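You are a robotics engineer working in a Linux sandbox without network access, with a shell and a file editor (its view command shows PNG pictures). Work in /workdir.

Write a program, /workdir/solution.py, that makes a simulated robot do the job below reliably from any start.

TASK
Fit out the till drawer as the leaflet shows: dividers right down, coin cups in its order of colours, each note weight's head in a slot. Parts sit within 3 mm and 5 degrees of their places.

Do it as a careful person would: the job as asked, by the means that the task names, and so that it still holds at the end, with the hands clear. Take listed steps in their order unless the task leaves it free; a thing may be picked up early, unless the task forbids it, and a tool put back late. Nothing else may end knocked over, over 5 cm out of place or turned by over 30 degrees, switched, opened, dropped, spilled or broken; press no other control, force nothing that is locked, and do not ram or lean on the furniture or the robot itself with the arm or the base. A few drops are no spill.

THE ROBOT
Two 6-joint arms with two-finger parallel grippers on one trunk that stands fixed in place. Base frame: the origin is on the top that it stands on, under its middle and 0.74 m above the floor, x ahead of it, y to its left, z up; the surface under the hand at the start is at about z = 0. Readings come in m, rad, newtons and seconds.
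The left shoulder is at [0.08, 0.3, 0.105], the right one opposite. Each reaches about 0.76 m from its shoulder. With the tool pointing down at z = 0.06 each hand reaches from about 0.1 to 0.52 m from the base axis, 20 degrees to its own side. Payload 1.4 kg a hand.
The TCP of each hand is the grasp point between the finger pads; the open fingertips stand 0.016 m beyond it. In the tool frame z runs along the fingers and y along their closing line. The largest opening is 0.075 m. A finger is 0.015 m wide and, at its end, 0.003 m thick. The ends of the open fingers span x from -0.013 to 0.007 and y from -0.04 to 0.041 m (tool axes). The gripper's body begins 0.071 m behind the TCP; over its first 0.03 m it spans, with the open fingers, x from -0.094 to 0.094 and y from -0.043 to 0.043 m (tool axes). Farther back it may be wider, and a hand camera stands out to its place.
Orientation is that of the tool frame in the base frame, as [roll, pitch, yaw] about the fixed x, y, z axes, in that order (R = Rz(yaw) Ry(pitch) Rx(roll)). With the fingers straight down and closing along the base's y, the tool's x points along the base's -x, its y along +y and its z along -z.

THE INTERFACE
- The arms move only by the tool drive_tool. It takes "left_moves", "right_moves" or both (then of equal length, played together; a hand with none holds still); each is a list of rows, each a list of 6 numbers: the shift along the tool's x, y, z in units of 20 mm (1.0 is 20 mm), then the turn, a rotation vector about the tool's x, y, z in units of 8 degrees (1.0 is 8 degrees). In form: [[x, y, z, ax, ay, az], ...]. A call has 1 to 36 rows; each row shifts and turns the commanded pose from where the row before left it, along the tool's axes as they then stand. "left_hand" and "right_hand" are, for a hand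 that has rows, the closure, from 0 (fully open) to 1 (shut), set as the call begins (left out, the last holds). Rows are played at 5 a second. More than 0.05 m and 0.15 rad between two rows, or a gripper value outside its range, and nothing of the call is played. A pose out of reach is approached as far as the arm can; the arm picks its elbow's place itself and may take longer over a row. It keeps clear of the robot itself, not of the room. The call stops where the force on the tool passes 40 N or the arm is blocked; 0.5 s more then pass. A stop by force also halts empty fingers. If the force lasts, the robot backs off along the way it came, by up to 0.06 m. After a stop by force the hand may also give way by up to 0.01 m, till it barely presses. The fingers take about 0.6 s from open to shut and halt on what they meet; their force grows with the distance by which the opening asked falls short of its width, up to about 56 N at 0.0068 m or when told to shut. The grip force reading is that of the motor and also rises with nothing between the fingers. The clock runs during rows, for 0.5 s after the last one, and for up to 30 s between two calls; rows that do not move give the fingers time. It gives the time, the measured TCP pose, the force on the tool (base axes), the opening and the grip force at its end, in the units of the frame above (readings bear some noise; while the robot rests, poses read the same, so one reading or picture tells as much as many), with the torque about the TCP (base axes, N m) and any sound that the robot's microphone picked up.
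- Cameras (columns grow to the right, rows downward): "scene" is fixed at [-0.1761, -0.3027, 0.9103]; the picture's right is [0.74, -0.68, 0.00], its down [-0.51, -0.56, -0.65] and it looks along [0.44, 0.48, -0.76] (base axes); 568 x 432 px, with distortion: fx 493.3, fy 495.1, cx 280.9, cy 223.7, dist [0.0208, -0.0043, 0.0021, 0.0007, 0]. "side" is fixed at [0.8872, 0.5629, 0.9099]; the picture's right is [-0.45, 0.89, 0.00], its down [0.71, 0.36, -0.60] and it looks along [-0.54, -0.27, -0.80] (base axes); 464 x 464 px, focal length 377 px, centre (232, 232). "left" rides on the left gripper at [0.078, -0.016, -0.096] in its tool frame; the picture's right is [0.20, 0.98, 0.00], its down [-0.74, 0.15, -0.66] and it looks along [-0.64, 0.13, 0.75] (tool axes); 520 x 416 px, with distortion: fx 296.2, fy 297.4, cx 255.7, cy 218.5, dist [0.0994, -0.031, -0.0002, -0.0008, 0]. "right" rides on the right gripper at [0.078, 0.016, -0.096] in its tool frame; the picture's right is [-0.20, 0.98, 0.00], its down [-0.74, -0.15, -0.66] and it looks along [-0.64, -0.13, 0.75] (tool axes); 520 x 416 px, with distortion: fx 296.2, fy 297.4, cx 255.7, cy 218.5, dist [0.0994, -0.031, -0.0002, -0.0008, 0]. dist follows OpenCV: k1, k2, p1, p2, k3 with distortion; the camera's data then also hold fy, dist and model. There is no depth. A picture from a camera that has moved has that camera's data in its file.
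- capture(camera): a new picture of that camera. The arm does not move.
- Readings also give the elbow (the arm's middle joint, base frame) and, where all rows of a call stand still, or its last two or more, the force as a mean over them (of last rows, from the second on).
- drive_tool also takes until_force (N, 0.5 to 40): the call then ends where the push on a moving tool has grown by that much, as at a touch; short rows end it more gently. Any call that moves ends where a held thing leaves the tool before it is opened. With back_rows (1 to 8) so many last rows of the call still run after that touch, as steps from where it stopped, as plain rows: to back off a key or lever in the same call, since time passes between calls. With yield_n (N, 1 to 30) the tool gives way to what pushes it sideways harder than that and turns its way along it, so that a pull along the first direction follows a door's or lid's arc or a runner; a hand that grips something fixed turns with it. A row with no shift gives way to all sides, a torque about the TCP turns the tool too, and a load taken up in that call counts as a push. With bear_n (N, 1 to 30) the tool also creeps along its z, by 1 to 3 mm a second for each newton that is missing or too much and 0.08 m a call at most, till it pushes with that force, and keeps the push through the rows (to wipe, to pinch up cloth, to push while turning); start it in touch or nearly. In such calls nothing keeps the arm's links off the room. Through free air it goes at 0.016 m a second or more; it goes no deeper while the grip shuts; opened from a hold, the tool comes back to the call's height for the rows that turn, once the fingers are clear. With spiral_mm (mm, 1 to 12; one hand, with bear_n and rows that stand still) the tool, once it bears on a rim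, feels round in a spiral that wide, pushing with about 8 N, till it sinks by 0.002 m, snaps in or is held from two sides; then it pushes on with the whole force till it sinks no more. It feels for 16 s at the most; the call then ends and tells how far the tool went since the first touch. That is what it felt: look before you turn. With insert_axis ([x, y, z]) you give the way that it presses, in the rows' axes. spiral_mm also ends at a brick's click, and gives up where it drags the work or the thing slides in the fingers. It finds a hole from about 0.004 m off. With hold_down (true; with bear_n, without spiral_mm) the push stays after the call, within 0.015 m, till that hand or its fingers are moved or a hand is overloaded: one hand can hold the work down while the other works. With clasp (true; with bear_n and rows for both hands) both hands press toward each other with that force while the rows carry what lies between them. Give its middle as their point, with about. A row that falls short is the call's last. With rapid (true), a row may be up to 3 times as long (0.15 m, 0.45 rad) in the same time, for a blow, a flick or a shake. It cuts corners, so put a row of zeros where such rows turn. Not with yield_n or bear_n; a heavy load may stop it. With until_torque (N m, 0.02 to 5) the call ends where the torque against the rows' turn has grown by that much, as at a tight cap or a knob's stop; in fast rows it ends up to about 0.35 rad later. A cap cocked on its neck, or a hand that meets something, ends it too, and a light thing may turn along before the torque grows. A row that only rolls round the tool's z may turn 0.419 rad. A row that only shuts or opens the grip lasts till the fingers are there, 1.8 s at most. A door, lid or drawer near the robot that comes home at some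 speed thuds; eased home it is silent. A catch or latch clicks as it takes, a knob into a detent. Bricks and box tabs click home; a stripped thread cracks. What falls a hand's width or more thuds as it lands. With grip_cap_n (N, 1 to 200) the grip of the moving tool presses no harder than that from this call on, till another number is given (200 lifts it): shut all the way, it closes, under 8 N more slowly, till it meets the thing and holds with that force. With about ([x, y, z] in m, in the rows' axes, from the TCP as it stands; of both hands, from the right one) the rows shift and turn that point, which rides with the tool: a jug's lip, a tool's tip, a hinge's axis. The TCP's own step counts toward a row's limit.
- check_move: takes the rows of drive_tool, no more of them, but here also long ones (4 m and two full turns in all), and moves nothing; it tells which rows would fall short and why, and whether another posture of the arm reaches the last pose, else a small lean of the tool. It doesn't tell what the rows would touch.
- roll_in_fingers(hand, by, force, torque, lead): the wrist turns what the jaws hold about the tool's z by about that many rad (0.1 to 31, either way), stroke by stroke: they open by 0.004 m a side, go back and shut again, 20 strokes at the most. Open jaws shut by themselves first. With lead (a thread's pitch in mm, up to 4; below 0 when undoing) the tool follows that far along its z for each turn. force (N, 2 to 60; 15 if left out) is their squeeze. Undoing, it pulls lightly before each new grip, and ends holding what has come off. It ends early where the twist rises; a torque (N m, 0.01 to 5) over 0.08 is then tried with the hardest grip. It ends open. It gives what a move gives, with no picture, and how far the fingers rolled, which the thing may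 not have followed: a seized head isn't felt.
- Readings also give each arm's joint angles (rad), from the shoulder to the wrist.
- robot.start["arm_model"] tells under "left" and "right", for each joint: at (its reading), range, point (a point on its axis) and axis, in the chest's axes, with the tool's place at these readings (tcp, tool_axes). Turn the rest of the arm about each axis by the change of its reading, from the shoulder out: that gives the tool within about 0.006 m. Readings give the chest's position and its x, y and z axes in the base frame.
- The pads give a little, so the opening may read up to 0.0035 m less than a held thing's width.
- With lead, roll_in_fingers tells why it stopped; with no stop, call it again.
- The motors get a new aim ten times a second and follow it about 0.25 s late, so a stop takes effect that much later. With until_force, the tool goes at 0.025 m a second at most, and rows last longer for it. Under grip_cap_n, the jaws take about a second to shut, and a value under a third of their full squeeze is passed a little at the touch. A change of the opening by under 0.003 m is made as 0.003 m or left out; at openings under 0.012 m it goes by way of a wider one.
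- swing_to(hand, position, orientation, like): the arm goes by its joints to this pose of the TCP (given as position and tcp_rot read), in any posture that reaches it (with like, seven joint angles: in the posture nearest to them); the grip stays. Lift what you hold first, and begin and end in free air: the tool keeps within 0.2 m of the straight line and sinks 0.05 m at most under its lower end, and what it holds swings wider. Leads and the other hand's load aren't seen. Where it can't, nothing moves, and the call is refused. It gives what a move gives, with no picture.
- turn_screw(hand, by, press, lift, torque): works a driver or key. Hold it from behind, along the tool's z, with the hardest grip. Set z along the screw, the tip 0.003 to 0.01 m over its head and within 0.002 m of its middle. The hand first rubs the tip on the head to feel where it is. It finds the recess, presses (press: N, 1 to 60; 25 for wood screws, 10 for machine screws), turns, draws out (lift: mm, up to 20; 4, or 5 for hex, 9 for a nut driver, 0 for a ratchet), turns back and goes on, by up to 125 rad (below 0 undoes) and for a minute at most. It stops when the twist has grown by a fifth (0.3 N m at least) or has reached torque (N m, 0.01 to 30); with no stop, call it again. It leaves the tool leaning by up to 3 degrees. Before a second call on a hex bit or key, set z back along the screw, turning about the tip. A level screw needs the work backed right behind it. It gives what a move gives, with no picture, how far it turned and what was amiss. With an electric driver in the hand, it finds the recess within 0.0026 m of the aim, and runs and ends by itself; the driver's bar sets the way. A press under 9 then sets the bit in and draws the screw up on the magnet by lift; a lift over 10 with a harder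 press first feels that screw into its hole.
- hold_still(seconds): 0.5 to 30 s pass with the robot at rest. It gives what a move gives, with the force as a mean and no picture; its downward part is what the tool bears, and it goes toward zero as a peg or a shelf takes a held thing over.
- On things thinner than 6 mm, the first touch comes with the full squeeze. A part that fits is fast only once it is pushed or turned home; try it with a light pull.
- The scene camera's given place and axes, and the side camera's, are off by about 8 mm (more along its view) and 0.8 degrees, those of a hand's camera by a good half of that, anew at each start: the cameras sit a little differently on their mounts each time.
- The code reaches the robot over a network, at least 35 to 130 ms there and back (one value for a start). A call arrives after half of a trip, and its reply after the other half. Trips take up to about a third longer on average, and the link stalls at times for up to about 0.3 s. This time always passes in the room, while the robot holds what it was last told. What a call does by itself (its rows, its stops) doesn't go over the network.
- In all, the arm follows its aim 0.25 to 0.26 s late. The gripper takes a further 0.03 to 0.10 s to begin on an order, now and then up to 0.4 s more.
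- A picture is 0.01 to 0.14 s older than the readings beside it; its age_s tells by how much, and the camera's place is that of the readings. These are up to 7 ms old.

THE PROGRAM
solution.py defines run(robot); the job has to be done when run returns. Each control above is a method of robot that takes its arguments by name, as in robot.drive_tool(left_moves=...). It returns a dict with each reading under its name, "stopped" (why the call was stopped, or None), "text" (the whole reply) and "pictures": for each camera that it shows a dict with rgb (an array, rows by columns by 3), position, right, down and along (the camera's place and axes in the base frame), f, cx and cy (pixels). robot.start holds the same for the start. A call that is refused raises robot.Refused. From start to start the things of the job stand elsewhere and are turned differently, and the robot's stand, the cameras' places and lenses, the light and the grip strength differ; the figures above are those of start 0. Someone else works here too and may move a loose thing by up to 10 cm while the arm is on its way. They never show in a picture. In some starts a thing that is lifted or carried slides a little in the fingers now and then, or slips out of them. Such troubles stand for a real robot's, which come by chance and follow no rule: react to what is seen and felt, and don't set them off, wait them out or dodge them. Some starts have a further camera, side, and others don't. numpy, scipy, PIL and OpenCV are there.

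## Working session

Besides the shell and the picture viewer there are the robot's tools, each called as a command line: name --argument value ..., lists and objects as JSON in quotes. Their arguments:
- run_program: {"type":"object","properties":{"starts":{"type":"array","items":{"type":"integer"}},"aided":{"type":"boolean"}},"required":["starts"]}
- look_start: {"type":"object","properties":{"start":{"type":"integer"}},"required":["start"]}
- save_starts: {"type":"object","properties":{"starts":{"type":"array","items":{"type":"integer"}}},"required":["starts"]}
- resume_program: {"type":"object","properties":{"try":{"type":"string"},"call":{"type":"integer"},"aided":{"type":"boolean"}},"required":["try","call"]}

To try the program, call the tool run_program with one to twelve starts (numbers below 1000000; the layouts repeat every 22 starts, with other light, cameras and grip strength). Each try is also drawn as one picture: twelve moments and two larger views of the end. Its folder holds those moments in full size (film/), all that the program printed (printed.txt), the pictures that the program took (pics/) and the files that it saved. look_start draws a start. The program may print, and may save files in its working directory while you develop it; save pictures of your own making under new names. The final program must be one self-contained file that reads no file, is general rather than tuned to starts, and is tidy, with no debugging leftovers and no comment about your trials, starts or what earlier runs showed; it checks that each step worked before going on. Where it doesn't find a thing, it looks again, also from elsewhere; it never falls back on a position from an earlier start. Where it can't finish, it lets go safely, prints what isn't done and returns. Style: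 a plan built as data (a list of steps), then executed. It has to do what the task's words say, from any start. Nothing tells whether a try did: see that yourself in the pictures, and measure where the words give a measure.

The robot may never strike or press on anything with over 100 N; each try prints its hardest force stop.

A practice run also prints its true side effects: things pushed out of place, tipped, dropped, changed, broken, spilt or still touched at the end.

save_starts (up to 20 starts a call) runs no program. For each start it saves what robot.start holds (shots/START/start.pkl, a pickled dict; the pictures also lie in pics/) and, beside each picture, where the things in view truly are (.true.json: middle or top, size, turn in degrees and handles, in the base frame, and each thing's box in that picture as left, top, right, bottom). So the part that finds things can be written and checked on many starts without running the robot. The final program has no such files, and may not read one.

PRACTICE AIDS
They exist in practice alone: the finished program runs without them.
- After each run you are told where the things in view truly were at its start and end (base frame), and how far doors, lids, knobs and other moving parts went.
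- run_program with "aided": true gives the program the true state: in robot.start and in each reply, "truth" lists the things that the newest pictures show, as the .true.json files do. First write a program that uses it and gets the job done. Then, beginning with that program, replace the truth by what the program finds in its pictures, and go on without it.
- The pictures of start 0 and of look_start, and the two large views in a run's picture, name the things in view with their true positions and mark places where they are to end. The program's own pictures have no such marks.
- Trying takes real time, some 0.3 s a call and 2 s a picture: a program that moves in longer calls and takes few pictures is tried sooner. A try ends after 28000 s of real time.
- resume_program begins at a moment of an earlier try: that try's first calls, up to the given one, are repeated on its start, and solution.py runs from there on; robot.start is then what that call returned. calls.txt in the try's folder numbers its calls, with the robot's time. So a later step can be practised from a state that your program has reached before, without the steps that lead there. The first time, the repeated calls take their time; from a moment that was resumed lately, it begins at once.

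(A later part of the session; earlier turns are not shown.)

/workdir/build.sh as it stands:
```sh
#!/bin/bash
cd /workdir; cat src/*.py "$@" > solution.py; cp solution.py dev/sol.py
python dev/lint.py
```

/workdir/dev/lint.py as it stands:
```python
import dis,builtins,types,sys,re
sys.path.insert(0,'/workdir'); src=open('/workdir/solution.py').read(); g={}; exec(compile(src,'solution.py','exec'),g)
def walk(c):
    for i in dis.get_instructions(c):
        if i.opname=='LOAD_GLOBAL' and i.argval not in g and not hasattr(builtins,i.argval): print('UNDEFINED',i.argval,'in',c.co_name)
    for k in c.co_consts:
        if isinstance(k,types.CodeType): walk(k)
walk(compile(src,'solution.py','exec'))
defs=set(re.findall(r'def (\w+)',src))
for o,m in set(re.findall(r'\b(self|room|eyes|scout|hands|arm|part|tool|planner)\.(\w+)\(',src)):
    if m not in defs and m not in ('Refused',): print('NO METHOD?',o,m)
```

```bash
cd /workdir; cat src/i_grips.py src/j_scout.py
```

```text
# ---------------------------------------------------------------- choosing grips, and places to change them

RISE = 72 * MM                       # a lift that takes any thing over the drawer's rim
TABLE_HALF = 0.64                    # the table reaches at least this far to each side of the drawer
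HOVER = 32 * MM                      # the open fingers wait this far over their grip, clear of all things
CLEAR, TIGHT = 3 * MM, -1 * MM       # the gap wanted round the balls that enclose a hand, and the least one
Leg = namedtuple("Leg", "cost arm part grip place final taker", defaults=(None,))


class Grip(namedtuple("Grip", "pose spot rest width opening press cost")):
    """A tool pose in a thing's frame, for taking it from above while it rests in a certain way.

    The spot is where the pads touch it, with z toward where the hand comes from and y along the closing line.
    """

    def backed(self, distance):
        return lifted(self.pose, distance, self.spot[:3, 2])

    def up(self, place):
        return (place @ self.spot)[..., :3, 2]


def grips_on(shape, spots, yaws, width, opening, tips=10, press=0, rolls=((0, 0),)):
    """The grips that leave the open fingers clear, in mm and degrees.  A spot is x, y and z, and a cost.

    The fingertips reach so far beyond the spot; for a flat thing they are pressed on, onto the table.
    """
    fingers = HAND_BALLS[:, :3] + np.outer(HAND_BALLS[:, 4], [0, opening * MM / 2, 0])
    grips = []
    for roll, (*point, cost), yaw, lean in itertools.product(rolls, spots, yaws, range(-48, 49, 8)):
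        rest = lying(shape, *roll)
        spot = pose_of(rest[:3, :3].T, np.multiply(point, MM)) @ flat_pose(0, 0, yaw * DEG)
        grip = spot @ pose(turn=(0, np.pi + lean * DEG, 0)) @ pose((0, 0, (tips - 16) * MM))
        if (shape.distance(carry(grip, fingers)) - HAND_BALLS[:, 3]).min() > 2 * MM:
            grips.append(Grip(grip, spot, rest, width * MM, opening * MM, press * MM, cost + (lean / 30) ** 2))
    return grips


def along(places, height, scale):
    """Spots on a divider; they cost the more, the farther they are from its middle."""
    return [(x, 0, height, (x / scale) ** 2) for x in places]


ABOUT_X, ABOUT_Y = ((90, 0), (-90, 0)), ((0, 90), (0, -90))
GRIPS = {
    LONG: grips_on(LONG, along((-110, -60, -42, -22, 22, 42, 60, 110), 33, 60), (0, 180), 6, 24)
    + grips_on(LONG, along((-150, -115, -55, -25, 25, 55, 115, 150), 23, 80), (0, 180), 46, 58, 1, 5, ABOUT_X),
    SHORT: grips_on(SHORT, along((-90, -75, -15, 0, 15, 30, 50, 75), 33, 50), (0, 180), 6, 24)
    + grips_on(SHORT, along((-105, -75, -15, 15, 45, 75, 105), 23, 80), (0, 180), 46, 58, 1, 5, ABOUT_X),
    CUP: grips_on(CUP, [(0, y, z, (y / 20) ** 2 + (z - 29) / 6) for y in range(-15, 16, 5) for z in (29, 35)],
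                  (90, 270), 4, 24)
    + grips_on(CUP, [(x, 0, 24, 1) for x in (-6, 6)], (0, 180), 64, 75)
    + grips_on(CUP, [(x, y, 29, 2) for x in (-19, 19) for y in (-30.7, 30.7)], (0, 180), 2.6, 20)
    + grips_on(CUP, [(x, 0, 29, 2) for x in (-36.7, 36.7)], (90, 270), 2.6, 20)
    + grips_on(CUP, [(x, 0, 14, 0) for x in (-20, 0, 20)], (0, 180), 64, 75, rolls=[(180, 0)])
    + [grip for side in (1, -1) for grip in
       grips_on(CUP, [(x, 29 * side, 19, 0) for x in (-20, 0, 20)], (0, 180), 38, 52, rolls=[(90 * side, 0)])
       + grips_on(CUP, [(35 * side, y, 19, 0) for y in (-15, 0, 15)], (90, 270), 38, 52, rolls=[(0, -90 * side)])],
    WEIGHT: grips_on(WEIGHT, [(0, 0, 32, 0)], range(0, 360, 15), 12, 34)
    + grips_on(WEIGHT, [(0, y, 2.5, 0) for y in (-45, -35)], (90, 270), 5, 22, 5.5, 4, ABOUT_Y),
}


def is_upright(grip):
    return grip.rest[2, 2] > 0.5


class Planner:
    """Finds the next move that brings a thing to its place.

    That is straight there, or by way of the table or, as for a thing that has fallen over, of the other hand.
    """

    CHANGE = 3.0                     # what putting a thing down on the way costs

    def __init__(self, room):
        self.room = room

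    def strains(self, arm, places, grips):
        """For each place and grip, a cost that grows as the arm nears its limits on the way up from there."""
        margin = np.min([arm.margin(arm.chain.solve(np.asarray(places)[:, None] @ [grip.backed(height) for grip in grips]))
                         for height in (0, RISE)], 0)
        return np.where(margin > 0.05, 0.15 / np.maximum(margin, 0.05), np.inf)

    def approach(self, leg, place):
        """Postures in coming down on the thing at this place."""
        return leg.arm.chain.solve(place @ [leg.grip.backed(height) for height in (0, 0.02, 0.045, RISE)])

    def gap(self, leg, place):
        """The room that the open hand has in that."""
        return self.room.clearance(leg.arm, self.approach(leg, place), leg.grip.opening,
                                   self.room.obstacles([leg.part]), load=False, alone=True).min()

    def options(self, part, places):
        """The legs that end at one of these places, with any arm and grip that can be used there.

        Each failure with the thing adds chance to the costs, so that the next try goes another way.
        """
        legs, grips = [], [grip for grip in GRIPS[part.shape] if grip.up(places[0])[2] > 0.5]
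        for arm in self.room.arms.values() if grips else []:
            costs = self.strains(arm, places, grips) + [grip.cost for grip in grips]
            costs += self.room.random.uniform(0, 2 * part.failures, costs.shape)
            legs += [Leg(costs[i, k], arm, part, grips[k], places[i], True) for i, k in np.argwhere(costs < np.inf)]
        gaps = [self.gap(leg, leg.place) for leg in legs]
        legs = [leg._replace(cost=leg.cost + 3 * max(CLEAR - gap, 0) / MM) for leg, gap in zip(legs, gaps) if gap > TIGHT]
        return sorted(legs, key=lambda leg: leg.cost)

    def free_spots(self, part, rest=np.eye(4)):
        """Poses on the table that leave room round the thing, and a cost for crowding."""
        middle = self.room.drawer.pose[1, 3]
        spots = np.array([flat_pose(x, middle + y, yaw) for x, y, yaw in itertools.product(
            np.arange(0.08, 0.5, 0.025), np.arange(-TABLE_HALF, TABLE_HALF, 0.025), np.arange(0, 360, 20) * DEG)]) @ rest
        local, radii = part.balls(np.eye(4))
        middles = local @ np.swapaxes(spots[:, :3, :3], 1, 2) + spots[:, None, :3, 3]
        gaps = np.minimum(middles[..., 0] - 0.03, TABLE_HALF - np.abs(middles[..., 1] - middle)).min(1) - radii[0]
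        for arm in self.room.arms.values():
            apart = np.linalg.norm(middles[..., :2] - arm.chain.base[:2], axis=-1).min(1)
            gaps = np.minimum(gaps, apart - 0.11 - radii[0])
        for shape, at in self.room.obstacles([part]):
            near = (gaps > 0.01) & (np.linalg.norm(spots[:, :3, 3] - carry(at, shape.middle), axis=1)
                                    < shape.radius + part.shape.radius + 0.1)
            apart = in_batches(lambda some: shape.distance(some).min(1), carry(inverse(at), middles[near]), 500)
            gaps[near] = np.minimum(gaps[near], apart - radii[0])
        return spots[gaps > 0.015], 0.03 / np.minimum(gaps[gaps > 0.015], 0.1)

    def resting_place(self, arm):
        """A free spot where the arm can set down what it holds."""
        part = arm.held
        leg = Leg(0, arm, part, part.grip._replace(pose=inverse(part.local)), None, False)
        spots, crowding = self.free_spots(part, part.grip.rest)
        costs = self.strains(arm, spots, [leg.grip])[:, 0] + crowding
        for i in np.argsort(costs)[:300]:
            if costs[i] < np.inf and self.gap(leg, lifted(spots[i], leg.grip.press)) > CLEAR:
                return spots[i]
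        raise Trouble(f"no place to set down the {part.name}")

    def cheapest(self, spots, legs):
        """For each spot: the least cost of using one of these legs' grips there, and that leg."""
        costs = np.hstack([self.strains(leg.arm, spots, [leg.grip]) + leg.cost for leg in legs[:80]])
        return costs.min(1), [legs[i] for i in costs.argmin(1)]

    def by_table(self, part, picks, puts):
        """Legs to a free spot from which one of the puts can go on, the best first."""
        spots, crowding = self.free_spots(part)
        (first_costs, firsts), (second_costs, seconds) = self.cheapest(spots, picks), self.cheapest(spots, puts)
        costs = first_costs + second_costs + crowding + self.CHANGE
        for i in np.argsort(costs)[:300]:
            if costs[i] < np.inf and all(self.gap(legs[i], spots[i]) > CLEAR for legs in (firsts, seconds)):
                yield firsts[i]._replace(cost=costs[i], place=spots[i], final=False)

    def by_air(self, pick, puts):
        """Legs to a place in the air where the other hand can take the thing by an upright grip, the best first.

        The grips of the puts are preferred.
        """
        arm, random = self.room.other(pick.arm), self.room.random
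        spots = np.tile(np.eye(4), (5000, 1, 1))
        spots[:, :3, :3] = Rotation.from_quat(random.normal(size=(len(spots), 4))).as_matrix()
        spots[:, :3, 3] = random.uniform((0.22, -0.12, 0.14), (0.42, 0.12, 0.3), (len(spots), 3))
        spots = spots[np.argsort(self.strains(pick.arm, spots, [pick.grip])[:, 0])[:250]]
        grips = list(filter(is_upright, GRIPS[pick.part.shape]))
        onward = [min([put.cost for put in puts if put.arm is arm and put.grip is grip] + [grip.cost + 2 * self.CHANGE])
                  for grip in grips]
        costs = pick.cost + self.strains(pick.arm, spots, [pick.grip]) + self.strains(arm, spots, grips) + onward
        for k in np.argsort(costs.min(0)):
            for i in np.argsort(costs[:, k])[:2]:
                taker = Leg(0, arm, pick.part, grips[k], spots[i], False)
                if costs[i, k] < np.inf and self.can_pass(pick, taker):
                    yield pick._replace(cost=costs[i, k] + self.CHANGE, place=spots[i], final=False, taker=taker)

    def can_pass(self, giver, taker):
        """Whether the two arms and the thing between them keep clear of each other and of all else."""
        place, part, radii = taker.place, taker.part, 1.25 * BALL_RADII
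        bodies = [leg.arm.chain.balls(self.approach(leg, place), leg.grip.opening) for leg in (giver, taker)]
        return (all(ball_gaps(moving, radii, still[0], radii).min() > CLEAR for moving, still in (bodies, bodies[::-1]))
                and all(shape.distance(carry(inverse(at), part.balls(place)[0])).min() > 0.06
                        for shape, at in self.room.obstacles([part]) + [(LOW, np.eye(4))])
                and min(self.gap(giver, place), self.gap(taker, place)) > ROOMY)

    def next_leg(self, part, goals):
        """The first leg of the best way to one of the goals, with the cost of the whole way, or None."""
        picks = [Leg(0, arm, part, part.grip, part.pose, True) for arm in self.room.arms.values() if arm.held is part]
        picks, puts = picks or self.options(part, [part.pose]), self.options(part, goals)
        upright = [pick for pick in picks if is_upright(pick.grip)]
        ways = [put._replace(cost=pick.cost + put.cost - put.grip.cost) for pick in upright for put in puts
                if pick.arm is put.arm and pick.grip is put.grip]
        if upright and puts and all(way.cost > 2 * self.CHANGE for way in ways):
            ways += itertools.islice(self.by_table(part, upright, puts), 1)
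        if not ways:
            givers = [pick for pick in picks if not is_upright(pick.grip) or any(put.arm is not pick.arm for put in puts)]
            ways += itertools.islice(filter(None, (next(self.by_air(pick, puts), None) for pick in givers[:30])), 4)
        return min(ways, key=lambda way: way.cost, default=None)


# ---------------------------------------------------------------- finding the things

class Scout:
    """Moves the hand cameras about to find things and to check on them."""

    def __init__(self, room, eyes):
        self.room, self.eyes = room, eyes
        self.hints = []

    def missing(self):
        return [part for part in self.room.parts if not part.known and not isinstance(part.parent, Part)]

    def scan(self, name, enough):
        """Takes a picture and seeks all missing things in it.  Doubtful finds are kept as hints."""
        view = self.eyes.take(name)
        self.eyes.track(view)
        failed = set()
        for part in self.missing():
            if part.name not in failed:
                found = self.eyes.search(view, part, enough)
                if not part.known:
                    failed.add(part.name)
                    if found.quality > FAINT:
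                        self.hints.append((found, part.name))

    def sweep(self):
        """Swings each hand camera over its side of the table, then asks the fixed cameras."""
        for arm in self.room.arms.values():
            self.room.park(arm)
        for arm in self.room.arms.values():
            for bearing in BEARINGS:
                self.room.travel(arm, raised(bearing))
                self.scan(arm.hand, SURE)
            self.room.park(arm)
        for name in self.eyes.cameras:
            if name not in HANDS:
                self.scan(name, SURE + 0.06)

    def follow_hints(self):
        hints, self.hints = sorted(self.hints, key=lambda hint: -hint[0].quality)[:12], []
        for found, name in hints:
            part = next((part for part in self.missing() if part.name == name), None)
            if part is not None:
                part.put(found.pose, sigmas_of([15, 15, 1], [0.3, 0.3, 8]))
                if not self.room.has_space_for(part) or not self.inspect(part, anew=True):
                    part.forget()

    def comb(self, wanted):
        """Looks over the table patch by patch, from close by, till the wanted things are found."""
        for x, y in itertools.product((0.6, 0.4, 0.2), (0, 0.25, -0.25, 0.5, -0.5)):
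            if all(part.known for part in wanted):
                return
            patch = np.array(list(itertools.product((x - 0.1, x + 0.1), (y - 0.12, y + 0.12), (0, 0.1))))
            for arm in itertools.islice(self.views_of(patch, (0.3, 0.55)), 1):
                self.scan(arm.hand, SURE)
            self.follow_hints()

    def find(self, wanted):
        """Makes sure that it is known where these things are."""
        for seek in (self.sweep, lambda: self.comb(wanted)) * 2:
            if not all(part.known for part in wanted):
                seek()
                self.follow_hints()
                self.room.surveyed = self.room.leaflet.known
        for part in wanted:
            if not part.known:
                raise Hopeless(f"the {part.name} was not found")

    def views_of(self, points, distances, subject=None, visited=None):
        """Brings a free hand's camera to one good view of the points after another, each from elsewhere."""
        arms = sorted(self.room.arms.values(), key=lambda arm: np.linalg.norm(arm.chain.base - points.mean(0)))
        visited = [] if visited is None else visited
        for arm in (arm for arm in arms if arm.held is None):
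            self.room.park(self.room.other(arm))
            for posture in self.room.vantages(arm, points, distances, subject):
                eye = carry(arm.chain.tool(posture), arm.camera.local[:3, 3])
                if all(np.linalg.norm(eye - other) > 0.4 * distances[0] for other in visited):
                    visited.append(eye)
                    try:
                        self.room.travel(arm, posture, 0)
                    except Trouble:
                        continue
                    yield arm

    def inspect(self, part, anew=False):
        """Looks at a thing from close by and seeks it there if it is not in its place.  Tells whether it is seen."""
        distances = (0.27, 0.55) if part.shape.radius > 0.1 else (0.19, 0.4)
        for arm in itertools.islice(self.views_of(carry(part.pose, part.shape.corners), distances, part), 2):
            view = self.eyes.take(arm.hand)
            if is_good(self.eyes.track(view)[part]) and not anew or self.eyes.search(view, part, LIKELY).quality >= LIKELY:
                self.eyes.turn_right(view, part)
                return True
        return False

    def seek_fallen(self, part):
        """Seeks a thing around where it was, lying in any way, till two views agree.  Tells whether they did."""
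        last, reach, finds, visited = part.middle * [1, 1, 0], 0.7 * part.shape.radius + 0.06, [], []
        patch = np.array(list(itertools.product((-reach, 0, reach), (-reach, 0, reach), (0.03,))))
        patches = [last, last, *(last + 0.15 * turns(2, np.arange(6) * 2.4)[..., 0])]
        part.forget()
        for _ in range(14):
            if not finds and not patches:
                break
            around = finds[0].pose[:3, 3] if finds else patches.pop(0)
            points = carry(finds[0].pose, part.balls(np.eye(4))[0] * 1.2) if finds else around + patch
            distances = (0.19, 0.45) if finds and part.shape.radius < 0.1 else (0.28, 0.55)
            arm = next(self.views_of(points, distances, visited=visited), None)
            if arm is None:
                finds = finds[1:]
                continue
            view = self.eyes.take(arm.hand)
            self.eyes.track(view)
            again = [self.eyes.try_guess(view, part, find) for find in finds]
            fresh = [self.eyes.try_guess(view, part, guess) for guess in self.eyes.guess_fallen(view, part, around)]
            ranked = sorted((find for find in again + fresh if find.quality > FAINT), key=lambda find: -find.quality)
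            agreed = [(np.sqrt(old.quality * new.quality), old) for old, new in zip(finds, again)
                      if ranked and new.quality > max(ranked[0].quality - 0.08, FAINT)]
            quality, guess = max(agreed, key=lambda pair: pair[0], default=(0, None))
            if quality >= LIKELY:
                self.eyes.try_guess(view, part, guess, keep=True)
                self.eyes.turn_right(view, part)
                return True
            finds = ranked[:8]
        return False

    def locate(self, part):
        """Makes sure of where a thing is: by a close look or, failing that, by a new search."""
        if not (part.known and not part.fallen and self.inspect(part)):
            part.fallen = part.known and part.shape in RESTS and self.seek_fallen(part)
            if not part.fallen:
                part.forget()
                self.find([part])
                self.inspect(part)
            elif (np.abs(part.seen_from(self.room.drawer)[:2, 3]) < DRAWER.bounds[:2, 1]).all():
                part.attach(self.room.drawer)
        for member in self.room.family(part):
            member.inspected, member.doubted = True, False

    def read_leaflet(self):
        """The colours of the cups in the leaflet's plan, from left to right."""
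        leaflet = self.room.leaflet
        spots = np.array(PLAN_CUPS)[:, None] + [(x * MM, 0, z * MM) for x in (-8, -5, 5, 8) for z in (-5, 0, 5)]
        matches = np.zeros((4, 4))
        for arm in self.views_of(carry(leaflet.pose, leaflet.shape.boxes[1].T), (0.25, 0.5), leaflet):
            view = self.eyes.take(arm.hand)
            seen = is_good(self.eyes.track(view)[leaflet])
            pixels = view.project(carry(leaflet.seen_from(view.camera), spots))
            if seen and view.inside(pixels).all():
                matches += [sample(view.paint(colour), pixels).mean(1) for colour in CUP_COLOURS]
                ranked = sorted((matches[order, range(4)].sum(), order) for order in itertools.permutations(range(4)))
                if ranked[-1][0] > ranked[-2][0] + 0.4:
                    return [CUP_COLOURS[i] for i in ranked[-1][1]]
        raise Trouble("the leaflet could not be read")
```

```bash
cd /workdir; cat src/k_hands.py src/l_job.py
```

```text
# ---------------------------------------------------------------- the ways into the seats

# A way has points of the thing to watch, the pose where it hovers, how far the points may be off there, and stages.
# A stage has a path, which should bring the points below a height and within a leeway, in so many tries.
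# All is against the seat, in millimetres and degrees.  The soft arm lags far behind a thing that it drags,
# so a path that ends at a stop leads well beyond it.
Way = namedtuple("Way", "probes hover leeway stages")
Stage = namedtuple("Stage", "path pace below tries leeway", defaults=(1, np.inf))
OVER = (RIM - FLOOR) / MM


def spot(x=0.0, y=0.0, z=0.0, about_x=0.0, about_y=0.0):
    return pose(np.multiply((x, y, z), MM), np.multiply((about_x, about_y, 0), DEG))


def divider_way(half, side, last_stages):
    """Leaning, the divider dips one lower edge into its grooves, is drawn against their walls and set upright.

    It goes only a little way in before the next look, for one end left on the rim twists it in the fingers.
    """
    lean = -9 * side
    touch = spot(0, -2.5 * side, OVER - 4.5, lean)
    enter = [spot(0, 18 * side, OVER - 10, lean), spot(0, 4 * side, OVER - 12), spot(z=OVER - 13)]
    return Way([(half, 0, 0), (-half, 0, 0)], lifted(touch, 9.5 * MM), (0.9, 1.5, 2.5),
               [Stage([touch, *enter], SLOW, OVER - 6), *last_stages])


def long_way(side):
    """The long divider ends well centred, for its notches must meet the short ones."""
    return divider_way(169, side, [Stage([spot(z=3)], EASY, 8, 6, (0.7, np.inf))])


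def short_way(side):
    """Half way down, the short divider is drawn to and fro till its notch takes the long one."""
    return divider_way(116, side, [Stage([spot(z=26)], EASY, 32),
                                   Stage([spot(x * side, 0, 17) for x in (0, 16, -16, 0)], SLOW, 21, 4),
                                   Stage([spot(z=0)], EASY, 6, 2)])


def cup_way(side):
    """Tipped, the cup dips one corner into its pocket, is drawn into the pocket's corner and set level."""
    tip = (3.5, 3 * side)
    enter = [spot(-3 * side, 3.5, 44, *tip), spot(8 * side, -8, 44, *tip), spot(3 * side, -3, 40), spot(z=34)]
    return Way(CUP.corners[::2] / MM, spot(-3 * side, 3.5, OVER + 7, *tip), (2, 2, 3),
               [Stage(enter, EASY, 42), Stage([spot(z=1)], EASY, 6, 2)])


WEIGHT_WAY = Way([(0, 52, 0), (0, -10, 0)], spot(z=OVER + 6), (0.9, 0.9, 3),
                 [Stage([spot(z=OVER - 12)], SLOW, OVER - 6), Stage([spot(z=OVER - 26)], EASY, OVER - 19),
                  Stage([spot(z=2)], EASY, 9, 5, (1.7, 2))])
WAYS = {LONG: [long_way(1), long_way(-1)], SHORT: [short_way(1), short_way(-1)],
        CUP: [cup_way(1), cup_way(-1)], WEIGHT: [WEIGHT_WAY]}


# ---------------------------------------------------------------- taking, fitting in and letting go

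class Hands:
    """Works with one hand while the other one's camera watches."""

    def __init__(self, room, eyes, scout):
        self.room, self.eyes, self.scout = room, eyes, scout

    def grasp(self, leg):
        """Comes down on a thing, correcting the aim by the hand's own camera, and shuts the fingers on it."""
        arm, part, grip = leg.arm, leg.part, leg.grip
        self.room.travel(arm, arm.chain.solve(part.pose @ grip.backed(RISE)), grip.opening)
        planned, up = part.pose, grip.up(part.pose)
        for turn in range(4):
            seen = self.eyes.watch([arm], [part])
            if turn > 0 and not seen or not is_near(planned, part.pose, sigmas_of(15, 10)):
                part.doubted = True
                arm.rise(RISE - HOVER, up)
                raise Trouble(f"the {part.name} is not where it was")
            above = part.pose @ grip.backed(HOVER)
            if turn > 0 and np.linalg.norm(np.cross((above - arm.tool.pose)[:3, 3], up)) < 2 * MM:
                break
            arm.settle(above)
        up = grip.up(part.pose)
        arm.glide([lifted(arm.tool.pose, (part.pose @ grip.pose - arm.tool.pose)[:3, 3] @ up - grip.press, up)], EASY)
        arm.set_fingers(0)
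        if abs(arm.opening + 1 * MM - grip.width) > min(2.5 * MM, grip.width / 2):
            part.doubted = True
            self.withdraw(arm, grip.opening, up)
            raise Trouble(f"the fingers did not get the {part.name}")
        spin = 30 if len(part.shape.posts) else 0.3
        part.attach(arm.tool)
        part.loosen(sigmas_of([1, 6, 1], [4, 1, 5]), grip.spot)
        part.expect(inverse(grip.pose), sigmas_of([50, 0.2, 50], [0.3, 30, spin]), grip.spot)
        arm.held, part.grip, part.fallen = part, grip, False

    def pick(self, leg):
        self.room.park(self.room.other(leg.arm))
        self.grasp(leg)
        leg.arm.glide([lifted(leg.arm.tool.pose, height) for height in (20 * MM, RISE)], BRISK)

    def hand_over(self, giver, taker):
        """Holds a thing out at the place of the other hand's leg, and lets go once that hand has it."""
        part, grip = giver.held, giver.held.grip
        self.room.travel(giver, giver.chain.solve(taker.place @ grip.pose))
        self.check(giver)
        giver.settle(self.tool_for(giver, taker.place))
        self.check(giver)
        self.grasp(taker)
        giver.held = None
        self.withdraw(giver, grip.opening, grip.up(part.pose))
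        self.room.park(giver)
        self.check(taker.arm)

    def withdraw(self, arm, opening, up=UP):
        arm.relax()
        arm.set_fingers(opening)
        arm.rise(RISE - 10 * MM, up)

    def let_go(self, arm, parent, place):
        """Opens the fingers and rises.  The thing is then taken to rest as it would at this place in the parent."""
        part, grip = arm.held, arm.held.grip
        part.attach(parent)
        part.loosen(sigmas_of([1, 1, 5], [3, 3, 1]), inverse(grip.rest))
        part.expect(place, sigmas_of([50, 50, 1], [1, 1, 30]), inverse(grip.rest))
        arm.held = part.grip = None
        self.withdraw(arm, min(grip.width + 14 * MM, FULL_OPENING))
        part.doubted = part not in self.eyes.watch([arm, self.room.other(arm)], [self.room.drawer, part])

    def tool_for(self, arm, place):
        return place @ inverse(arm.held.local)

    def bring(self, arm, place):
        """Carries the held thing over a place, and brings the other hand's camera to see it there."""
        watcher, part = self.room.other(arm), arm.held
        self.room.travel(arm, arm.chain.solve(self.tool_for(arm, lifted(place, RISE + 5 * MM))))
        down = arm.chain.solve(self.tool_for(arm, place))
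        avoid = [np.concatenate(both) for both in zip(self.room.body(arm), self.room.body(arm, down))]
        points = carry(lifted(place, OVER * MM), part.balls(np.eye(4))[0])
        for posture in self.room.vantages(watcher, points, (0.2, 0.55), None, avoid)[::10]:
            try:
                self.room.travel(watcher, posture)
                break
            except Trouble:
                continue

    def check(self, arm):
        """Measures the drawer and the held thing.  Gives those that were seen."""
        arm.held.jog(0.15)
        arm.tool.strain()
        self.room.drawer.jog(0.15)
        return self.eyes.watch([arm, self.room.other(arm)], [self.room.drawer, arm.held])

    def misses(self, arm, seat, way, wanted=np.eye(4)):
        """How far the held thing's points are from where they would be at the wanted pose, in millimetres."""
        place = inverse(seat) @ arm.held.seen_from(self.room.drawer)
        return carry(place - wanted, np.multiply(way.probes, MM)) / MM

    def ease(self, arm, seat, way):
        """How far the arm stays from its limits on this way; below zero if the hand would touch something."""
        places = np.array([lifted(way.hover, 18 * MM), way.hover, *way.stages[0].path, spot(z=20), spot()])
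        postures = arm.chain.solve(self.tool_for(arm, self.room.drawer.pose @ seat @ places))
        margin = arm.margin(postures).min()
        if margin > 0 and self.room.clearance(arm, postures[-2:], load=False, alone=True).min() < 3 * TIGHT:
            return -1
        return margin

    def hover(self, arm, seat, way):
        arm.take_command()
        for _ in range(5):
            arm.settle(self.tool_for(arm, self.room.drawer.pose @ seat @ way.hover))
            self.check(arm)
            if (np.abs(self.misses(arm, seat, way, way.hover)) < way.leeway).all():
                return

    def go_through(self, arm, seat, way):
        """Plays the stages.  Tells whether all of them worked."""
        for stage in way.stages:
            for _ in range(stage.tries):
                arm.glide(self.tool_for(arm, self.room.drawer.pose @ seat @ stage.path), stage.pace)
                self.check(arm)
                misses = self.misses(arm, seat, way)
                worked = misses[:, 2].max() < stage.below
                if worked and (np.abs(misses[:, :2]) < stage.leeway).all() or np.ptp(misses[:, 2]) > 12:
                    break
            if not worked:
                return False
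        return True

    def insert(self, arm, seat):
        part, drawer = arm.held, self.room.drawer
        for _ in range(3):
            planned = drawer.pose
            self.bring(arm, planned @ seat)
            if drawer not in self.check(arm):
                self.scout.locate(drawer)
            elif is_near(planned, drawer.pose, sigmas_of(15, 5)):
                break
        else:
            raise Trouble("the drawer is not seen")
        for turn in range(8):
            ways = [way for way in WAYS[part.shape] if self.ease(arm, seat, way) > 0.02]
            if not ways:
                raise Trouble(f"the {part.name} cannot be fitted with this grip")
            way = sorted(ways, key=lambda way: -self.ease(arm, seat, way))[turn % len(ways)]
            self.hover(arm, seat, way)
            if self.go_through(arm, seat, way):
                return self.let_go(arm, drawer, seat)
            arm.rise((OVER + 12 - self.misses(arm, seat, way)[:, 2].min()) * MM)
            self.check(arm)
        raise Trouble(f"the {part.name} did not go in")

    def set_down(self, arm, place):
        self.bring(arm, place)
        self.check(arm)
        for height in (10 * MM, 5 * MM):
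            arm.settle(self.tool_for(arm, lifted(place, height)))
            self.check(arm)
        arm.glide([lifted(arm.tool.pose, (place - arm.held.pose)[2, 3] - 2 * MM)], SLOW)
        self.check(arm)
        self.let_go(arm, None, place)

    def lower_and_leave(self, arm):
        """Lowers the held thing onto whatever is under it, and lets it go there."""
        part = arm.held
        height = carry(part.pose, part.shape.corners)[:, 2].min()
        arm.glide([lifted(arm.tool.pose, -height)], EASY, until_force=8)
        arm.held = None
        self.withdraw(arm, part.grip.opening)


# ---------------------------------------------------------------- the job

Step = namedtuple("Step", "title places")            # places: for each thing of the step, the seats that it may take

# How far off a seated thing may seem.  Walls keep all but the long divider and the weights within a millimetre.
TOLERANCES = {LONG: sigmas_of([1.3, 3, 3], 3), SHORT: sigmas_of([3.5, 3, 3], 3),
              CUP: sigmas_of([3.5, 3.5, 3], 4), WEIGHT: sigmas_of([2.3, 3, 3], 3.5)}


def make_plan(room, colours):
    """The leaflet's steps, in its order."""
    return [Step("the long divider", {room.dividers[0]: [LONG_SEAT]}),
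            Step("the short dividers", {divider: SHORT_SEATS for divider in room.dividers[1:]}),
            Step("the coin cups", {room.cups[colour]: [seat] for colour, seat in zip(colours, CUP_SEATS)}),
            Step("the note weights", {weight: WEIGHT_SEATS for weight in room.weights})]


def ways_round(part, seat):
    """The poses in which a thing fills its seat: some are the same from both ends."""
    return [seat, seat @ HALF_TURN] if part.shape in (LONG, CUP) else [seat]


class Fitter:
    """Carries out the steps, checks each one and recovers from what goes wrong."""

    def __init__(self, robot):
        self.room = Room(robot)
        self.eyes = Eyes(robot, self.room)
        self.scout = Scout(self.room, self.eyes)
        self.hands = Hands(self.room, self.eyes, self.scout)
        self.planner = Planner(self.room)

    def sits_in(self, part, seat):
        if not part.known or part.parent is not self.room.drawer:
            return False
        tolerance = TOLERANCES[part.shape]
        return any(is_near(place, part.local, tolerance) for place in ways_round(part, seat))

    def open_places(self, step):
        """The things of the step that are not yet in place, each with the seats that are still free."""
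        return {part: [seat for seat in seats if not any(self.sits_in(other, seat) for other in step.places)]
                for part, seats in step.places.items() if not any(self.sits_in(part, seat) for seat in seats)}

    def advance(self, places):
        """Makes the easiest move that brings one of these things nearer to its seat."""
        drawer = self.room.drawer
        places = {part: seats for part, seats in places.items() if part.grip} or places
        legs = [self.planner.next_leg(part, [drawer.pose @ place for seat in seats for place in ways_round(part, seat)])
                for part, seats in places.items()]
        if not any(legs):
            for part in places:
                part.doubted = True
            raise Trouble("no hand can make the next move")
        leg = min(filter(None, legs), key=lambda leg: (not leg.part.fallen, leg.cost))
        if not leg.part.inspected:
            return self.scout.locate(leg.part)
        seat = inverse(drawer.pose) @ leg.place
        try:
            if leg.arm.held is None:
                self.hands.pick(leg)
            if leg.final:
                self.hands.insert(leg.arm, seat)
            elif leg.taker:
                self.hands.hand_over(leg.arm, leg.taker)
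            else:
                self.hands.set_down(leg.arm, leg.place)
        except Trouble:
            leg.part.failures += 1
            raise

    def put_away(self):
        """Sets down on the table whatever a hand still holds."""
        for arm in self.room.arms.values():
            if arm.held is not None:
                self.room.park(self.room.other(arm))
                self.hands.set_down(arm, self.planner.resting_place(arm))

    def clear_doubts(self):
        for part in self.room.parts:
            if part.doubted and part.parent is self.room.rack:
                self.scout.locate(self.room.rack)
            if part.doubted:
                self.scout.locate(part)

    def prepare(self):
        """Finds all things and reads the leaflet.  Gives the plan."""
        self.scout.find(self.room.parts)
        plan = make_plan(self.room, self.scout.read_leaflet())
        for part in (self.room.drawer, self.room.rack):
            self.scout.locate(part)
        return plan

    def carry_out(self, step):
        self.put_away()
        for _ in range(10 * len(step.places)):
            self.clear_doubts()
            if not self.open_places(step):
                return
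            self.advance(self.open_places(step))
        raise Hopeless("the things did not stay in their places")

    def finish(self):
        """Leaves both hands empty and raised, whatever has happened."""
        with contextlib.suppress(Trouble):
            self.put_away()
        for arm in self.room.arms.values():
            with contextlib.suppress(Trouble):
                if arm.held is not None:
                    self.hands.lower_and_leave(arm)
            with contextlib.suppress(Trouble):
                self.room.park(arm)


def persist(title, action, *arguments):
    """Does something, and begins again where it goes wrong."""
    for _ in range(8):
        try:
            return action(*arguments)
        except Hopeless:
            raise
        except Trouble as trouble:
            print(f"{title}: {trouble}; trying again")
    raise Hopeless("too many tries failed")


def run(robot):
    fitter = Fitter(robot)
    left = ["all of it"]
    try:
        plan = persist("looking round", fitter.prepare)
        for index, step in enumerate(plan):
            left = [step.title for step in plan[index:]]
            persist(step.title, fitter.carry_out, step)
        print("The drawer is fitted out.")
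    except Hopeless as trouble:
        print(f"Not done: {', '.join(left)} ({trouble}).")
    fitter.finish()
```

```bash
cd /workdir; cat dev/fault.py; cat dev/rec.py dev/inst.py | head -n 150; cat dev/ev.sh; ./build.sh dev/rec.py dev/inst.py dev/fault.py; cp -r src dev/src_029
```

```text
# dev: lets go of chosen things on their way, to practise the recovery
_instrument=instrument
def instrument(R,F):
    S=_instrument(R,F); room=F.room
    rng=np.random.default_rng(int(abs(R.start['pictures']['scene']['position'][0])*1e5))
    todo={(LONG,SHORT):rng.integers(0,4),(CUP,):rng.integers(0,4),(WEIGHT,):rng.integers(0,3)}; seen={k:set() for k in todo}
    travel=room.travel
    def trav(arm,goal,*a,**k):
        p=arm.held
        for key in todo:
            if p is not None and p.shape in key and p not in seen[key]:
                seen[key].add(p)
                if len(seen[key])-1==todo[key]:
                    corners=room.route(arm,goal,ROOMY)
                    if corners is None: break
                    path=arm.paced(corners,.022); n=int(rng.integers(2,max(3,min(len(path)-2,16))))
                    arm.take_command(); arm.follow(path[:n]); arm.held=None
                    arm.follow(path[n:n+2],min(p.grip.width+.012,.075)); at=p.pose
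                    arm.set_fingers(0); arm.held=p; dbg(f'#{len(R.log)} FAULT drop {p.name} row {n}/{len(path)}',tw(at))
                    arm.take_readings(R.log[-1]['reply'])
        return travel(arm,goal,*a,**k)
    room.travel=trav
    return S


# ---- dev: recorder and truth helpers
import pickle
class Rec:
    def __init__(s,robot): s.robot=robot; s.start=robot.start; s.Refused=robot.Refused; s.log=[]; s.truth=robot.start.get('truth'); s.tag=''
    def __getattr__(s,name):
        f=getattr(s.robot,name)
        def call(**k):
            r=f(**k); e={a:b for a,b in r.items() if a!='pictures'}
            e['pictures']={c:{**p,'rgb':cv2.imencode('.png',p['rgb'],[cv2.IMWRITE_PNG_COMPRESSION,1])[1]} for c,p in r.get('pictures',{}).items()}
            s.log.append(dict(call=name,args=k,reply=e,tag=s.tag))
            if r.get('truth'): s.truth=r['truth']
            return r
        return call
    def save(s): pickle.dump((s.start,s.log),open('log.pkl','wb'))
def true_pose(t):
    T=flat_pose(*t['centre'][:2],t['yaw']*DEG,t['foot_top_z'][0])
    return T@flat_pose(0,0.013) if t['name']=='till drawer' else T
SHAPES={'till drawer':DRAWER,'divider rack':RACK,'long divider':LONG,'short divider':SHORT,'coin cup':CUP,'note weight':WEIGHT,'till drawer leaflet':Shape([(-210,210,-97,97,0,265)],spacing=50)}
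def truth_for(room,things):
    """true poses for each part (lists of alternatives)"""
    out={}
    for p in room.parts:
        nm={'drawer':'till drawer','rack':'divider rack','leaflet':'till drawer leaflet'}.get(p.name,'coin cup' if 'cup' in p.name else p.name)
        out[p]=[true_pose(t)@(flat_pose(0,-0.097)@LEAFLET_LEAN if p.name=='leaflet' else np.eye(4)) for t in things if t['name']==nm]
    return out
def off_by(p,T,Ts):
    best=None
    for U in Ts:
        for F in [U]+([U@flat_pose(0,0,np.pi)] if 'cup' in p.name or 'long' in p.name else []):
            d=to_twist(inverse(F)@T); d=np.r_[d[:3]*1e3,d[3:]/DEG]
            if best is None or np.abs(d[:3]).sum()+np.abs(d[3:]).sum()*0.2<np.abs(best[:3]).sum()+np.abs(best[3:]).sum()*0.2: best=d
    return best
_dbg=[]
def dbg(*a,**k):
    if not _dbg: _dbg.append(open('dbg.txt','w'))
    print(*a,file=_dbg[0],flush=True,**k)

import time
def f1(x): return '['+' '.join(f'{v:.1f}' for v in np.ravel(x))+']'
def tw(T): d=to_twist(T); return f1(d[:3]*1e3)+f1(d[3:]/DEG)
def things_of(R):
    seen={}
    for r in [R.start]+[e['reply'] for e in R.log]:
        for x in r.get('truth') or []: seen[(x['name'],*np.round(x['centre'],2))]=x
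    return list(seen.values())
def true_z(R,room,part):
    """true foot/top, and the estimate's error against the truth, in the drawer's frame"""
    for e in R.log[::-1][:3]:
        T=e['reply'].get('truth') or []
        ts=[t for t in T if t['name']==part.name or 'cup' in part.name and t['name']=='coin cup']
        ds=[t for t in T if t['name']=='till drawer']
        if ts:
            t=min(ts,key=lambda t:np.linalg.norm(t['centre']-part.middle))
            if np.linalg.norm(t['centre']-part.middle)<0.04:
                out=f"{t['foot_top_z'][0]*1e3-8:.0f}/{(t['foot_top_z'][1]-part.shape.bounds[2,1])*1e3-8:.0f}"
                if ds:
                    rel=part.seen_from(room.drawer); z=carry(rel,part.shape.corners)[:,2]
                    er=np.r_[(carry(rel,part.shape.middle)-carry(inverse(true_pose(ds[0])),t['centre']))[:2],z.min()-t['foot_top_z'][0],z.max()-t['foot_top_z'][1]]*1e3
                    out+=' E'+','.join(f'{v:.0f}' for v in er).replace('-0','0')
                return out
    return '?'
def wrapm(obj,name,before=None,after=None):
    f=getattr(obj,name)
    def g(*a,**k):
        if before: before(*a,**k)
        r=f(*a,**k)
        if after: after(r,*a,**k)
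        return r
    setattr(obj,name,g)
def instrument(R,F):
    room,eyes,scout,hands=F.room,F.eyes,F.scout,F.hands; t0=time.time()
    S={'seat':None,'fits':[]}
    wrapm(eyes,'track',after=lambda r,v,*a: S['fits'].append(' '.join(f"{p.name[0]}{f.score*100:.0f}" for p,f in r.items() if p is room.drawer or p is S.get('part'))))
    def wa(r,arms,parts):
        n=len(arms); f=S['fits']; S['fits']=[' '.join(f[:n])+(' | '+' '.join(f[-n:]) if len(f)>n else '')]
    wrapm(eyes,'watch',lambda *a: S['fits'].clear(),wa)
    def pk(leg): S['part']=leg.part; dbg(f"#{len(R.log)} PICK {leg.part.name} {leg.arm.hand} cost {leg.cost:.1f} final {leg.final} spot {f1(leg.grip.spot[:3,3]*1e3)} lean {np.arcsin((inverse(leg.grip.spot)@leg.grip.pose)[2,0])/DEG:.0f} t={time.time()-t0:.0f}")
    for a in room.arms.values():
        def sf(o,a=a,**k):
            if o==0 and S.get('leg'): S['at']=tw(inverse(S['leg'].part.pose@S['leg'].grip.pose)@a.tool.pose)
        wrapm(a,'set_fingers',sf,lambda r,o,a=a,**k: o==0 and dbg('   at grip',S['at'],*S['fits'][-2:],f'opening {a.opening*1e3:.1f}'))
        wrapm(a,'settle',lambda T,a=a: S.update(what='hov'))
        wrapm(a,'glide',lambda P,*x,**k: S.update(what=f'go{len(P)}'))
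        wrapm(a,'rise',after=lambda *x: S.update(what='up'))
        wrapm(a,'send',after=lambda r,*x,**k: r or dbg(f"#{len(R.log)} STOP",R.log[-1]['reply']['stopped'],R.log[-1]['reply']['text'][:160].replace('\n',' ')))
    wrapm(hands,'hand_over',lambda g,t: dbg(f'#{len(R.log)} HAND OVER at',tw(t.place)))
    wrapm(hands,'grasp',lambda leg:(pk(leg),S.update(leg=leg,seat=None)))
    wrapm(hands,'insert',lambda arm,seat:(S.update(seat=seat),S.pop('way',0)))
    wrapm(hands,'set_down',lambda arm,place:(S.update(seat=None),dbg('   set down at',tw(place))))
    wrapm(hands,'hover',lambda arm,seat,way: S.update(way=way))
    wrapm(scout,'locate',lambda p: dbg(f"#{len(R.log)} locate",p.name,end=' '),lambda r,p: dbg(f"-> #{len(R.log)}",tw(p.pose) if p.known else None))
    wrapm(hands,'let_go',after=lambda r,arm,parent,pl: dbg(f"#{len(R.log)} LEFT",tw(S['part'].local if S['seat'] is None else inverse(S['seat'])@S['part'].local),'T'+true_z(R,room,S['part']),*S['fits'][-2:]))
    def chk(r,arm,*a):
        if S['seat'] is None or 'way' not in S: dbg(f"#{len(R.log)}",tw(arm.held.pose),*S['fits'][-2:]); return
        way=S['way']; what=S.pop('what',''); d=hands.misses(arm,S['seat'],way,way.hover if what=='hov' else np.eye(4))
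        T=inverse(S['seat'])@arm.held.seen_from(room.drawer); g=arm.held.grip
        Fo=[e['reply'] for e in R.log if e['call']=='drive_tool'][-1][arm.hand+'_ft_force']; h=to_twist(inverse(g.spot)@inverse(g.pose@arm.held.local)@g.spot)/sigmas_of(1,1)
        dbg(f"#{len(R.log)} {what}",f1(d[0])+f1(d[-1]),f'r{to_twist(T)[3]/DEG:.0f} h'+','.join(f'{v:.0f}' for v in h[[0,2,4,5]]),f'F{Fo[2]:.0f}','T'+true_z(R,room,arm.held),*S['fits'][-2:])
    wrapm(hands,'check',after=chk)
    return S
_run=run; _Fitter=Fitter; _print=print
def run(robot):
    global Fitter,print
    R=Rec(robot)
    def Fitter(r): F=_Fitter(r); instrument(R,F); return F
    def print(*a,**k):
        if 'file' not in k: dbg(f"#{len(R.log)} >>",*a)
        _print(*a,**k)
    try: _run(R)
    finally: R.start['all']=things_of(R); R.save()
#!/bin/bash
# events around troubles: ev.sh RUN [lines after]
grep -v "^#[0-9]* \(hov\|go[0-9]\|\[\)" /workdir/runs/$1/dbg.txt | cut -c1-165 | grep -A${2:-6} -B1 "FAULT\|>>"
```

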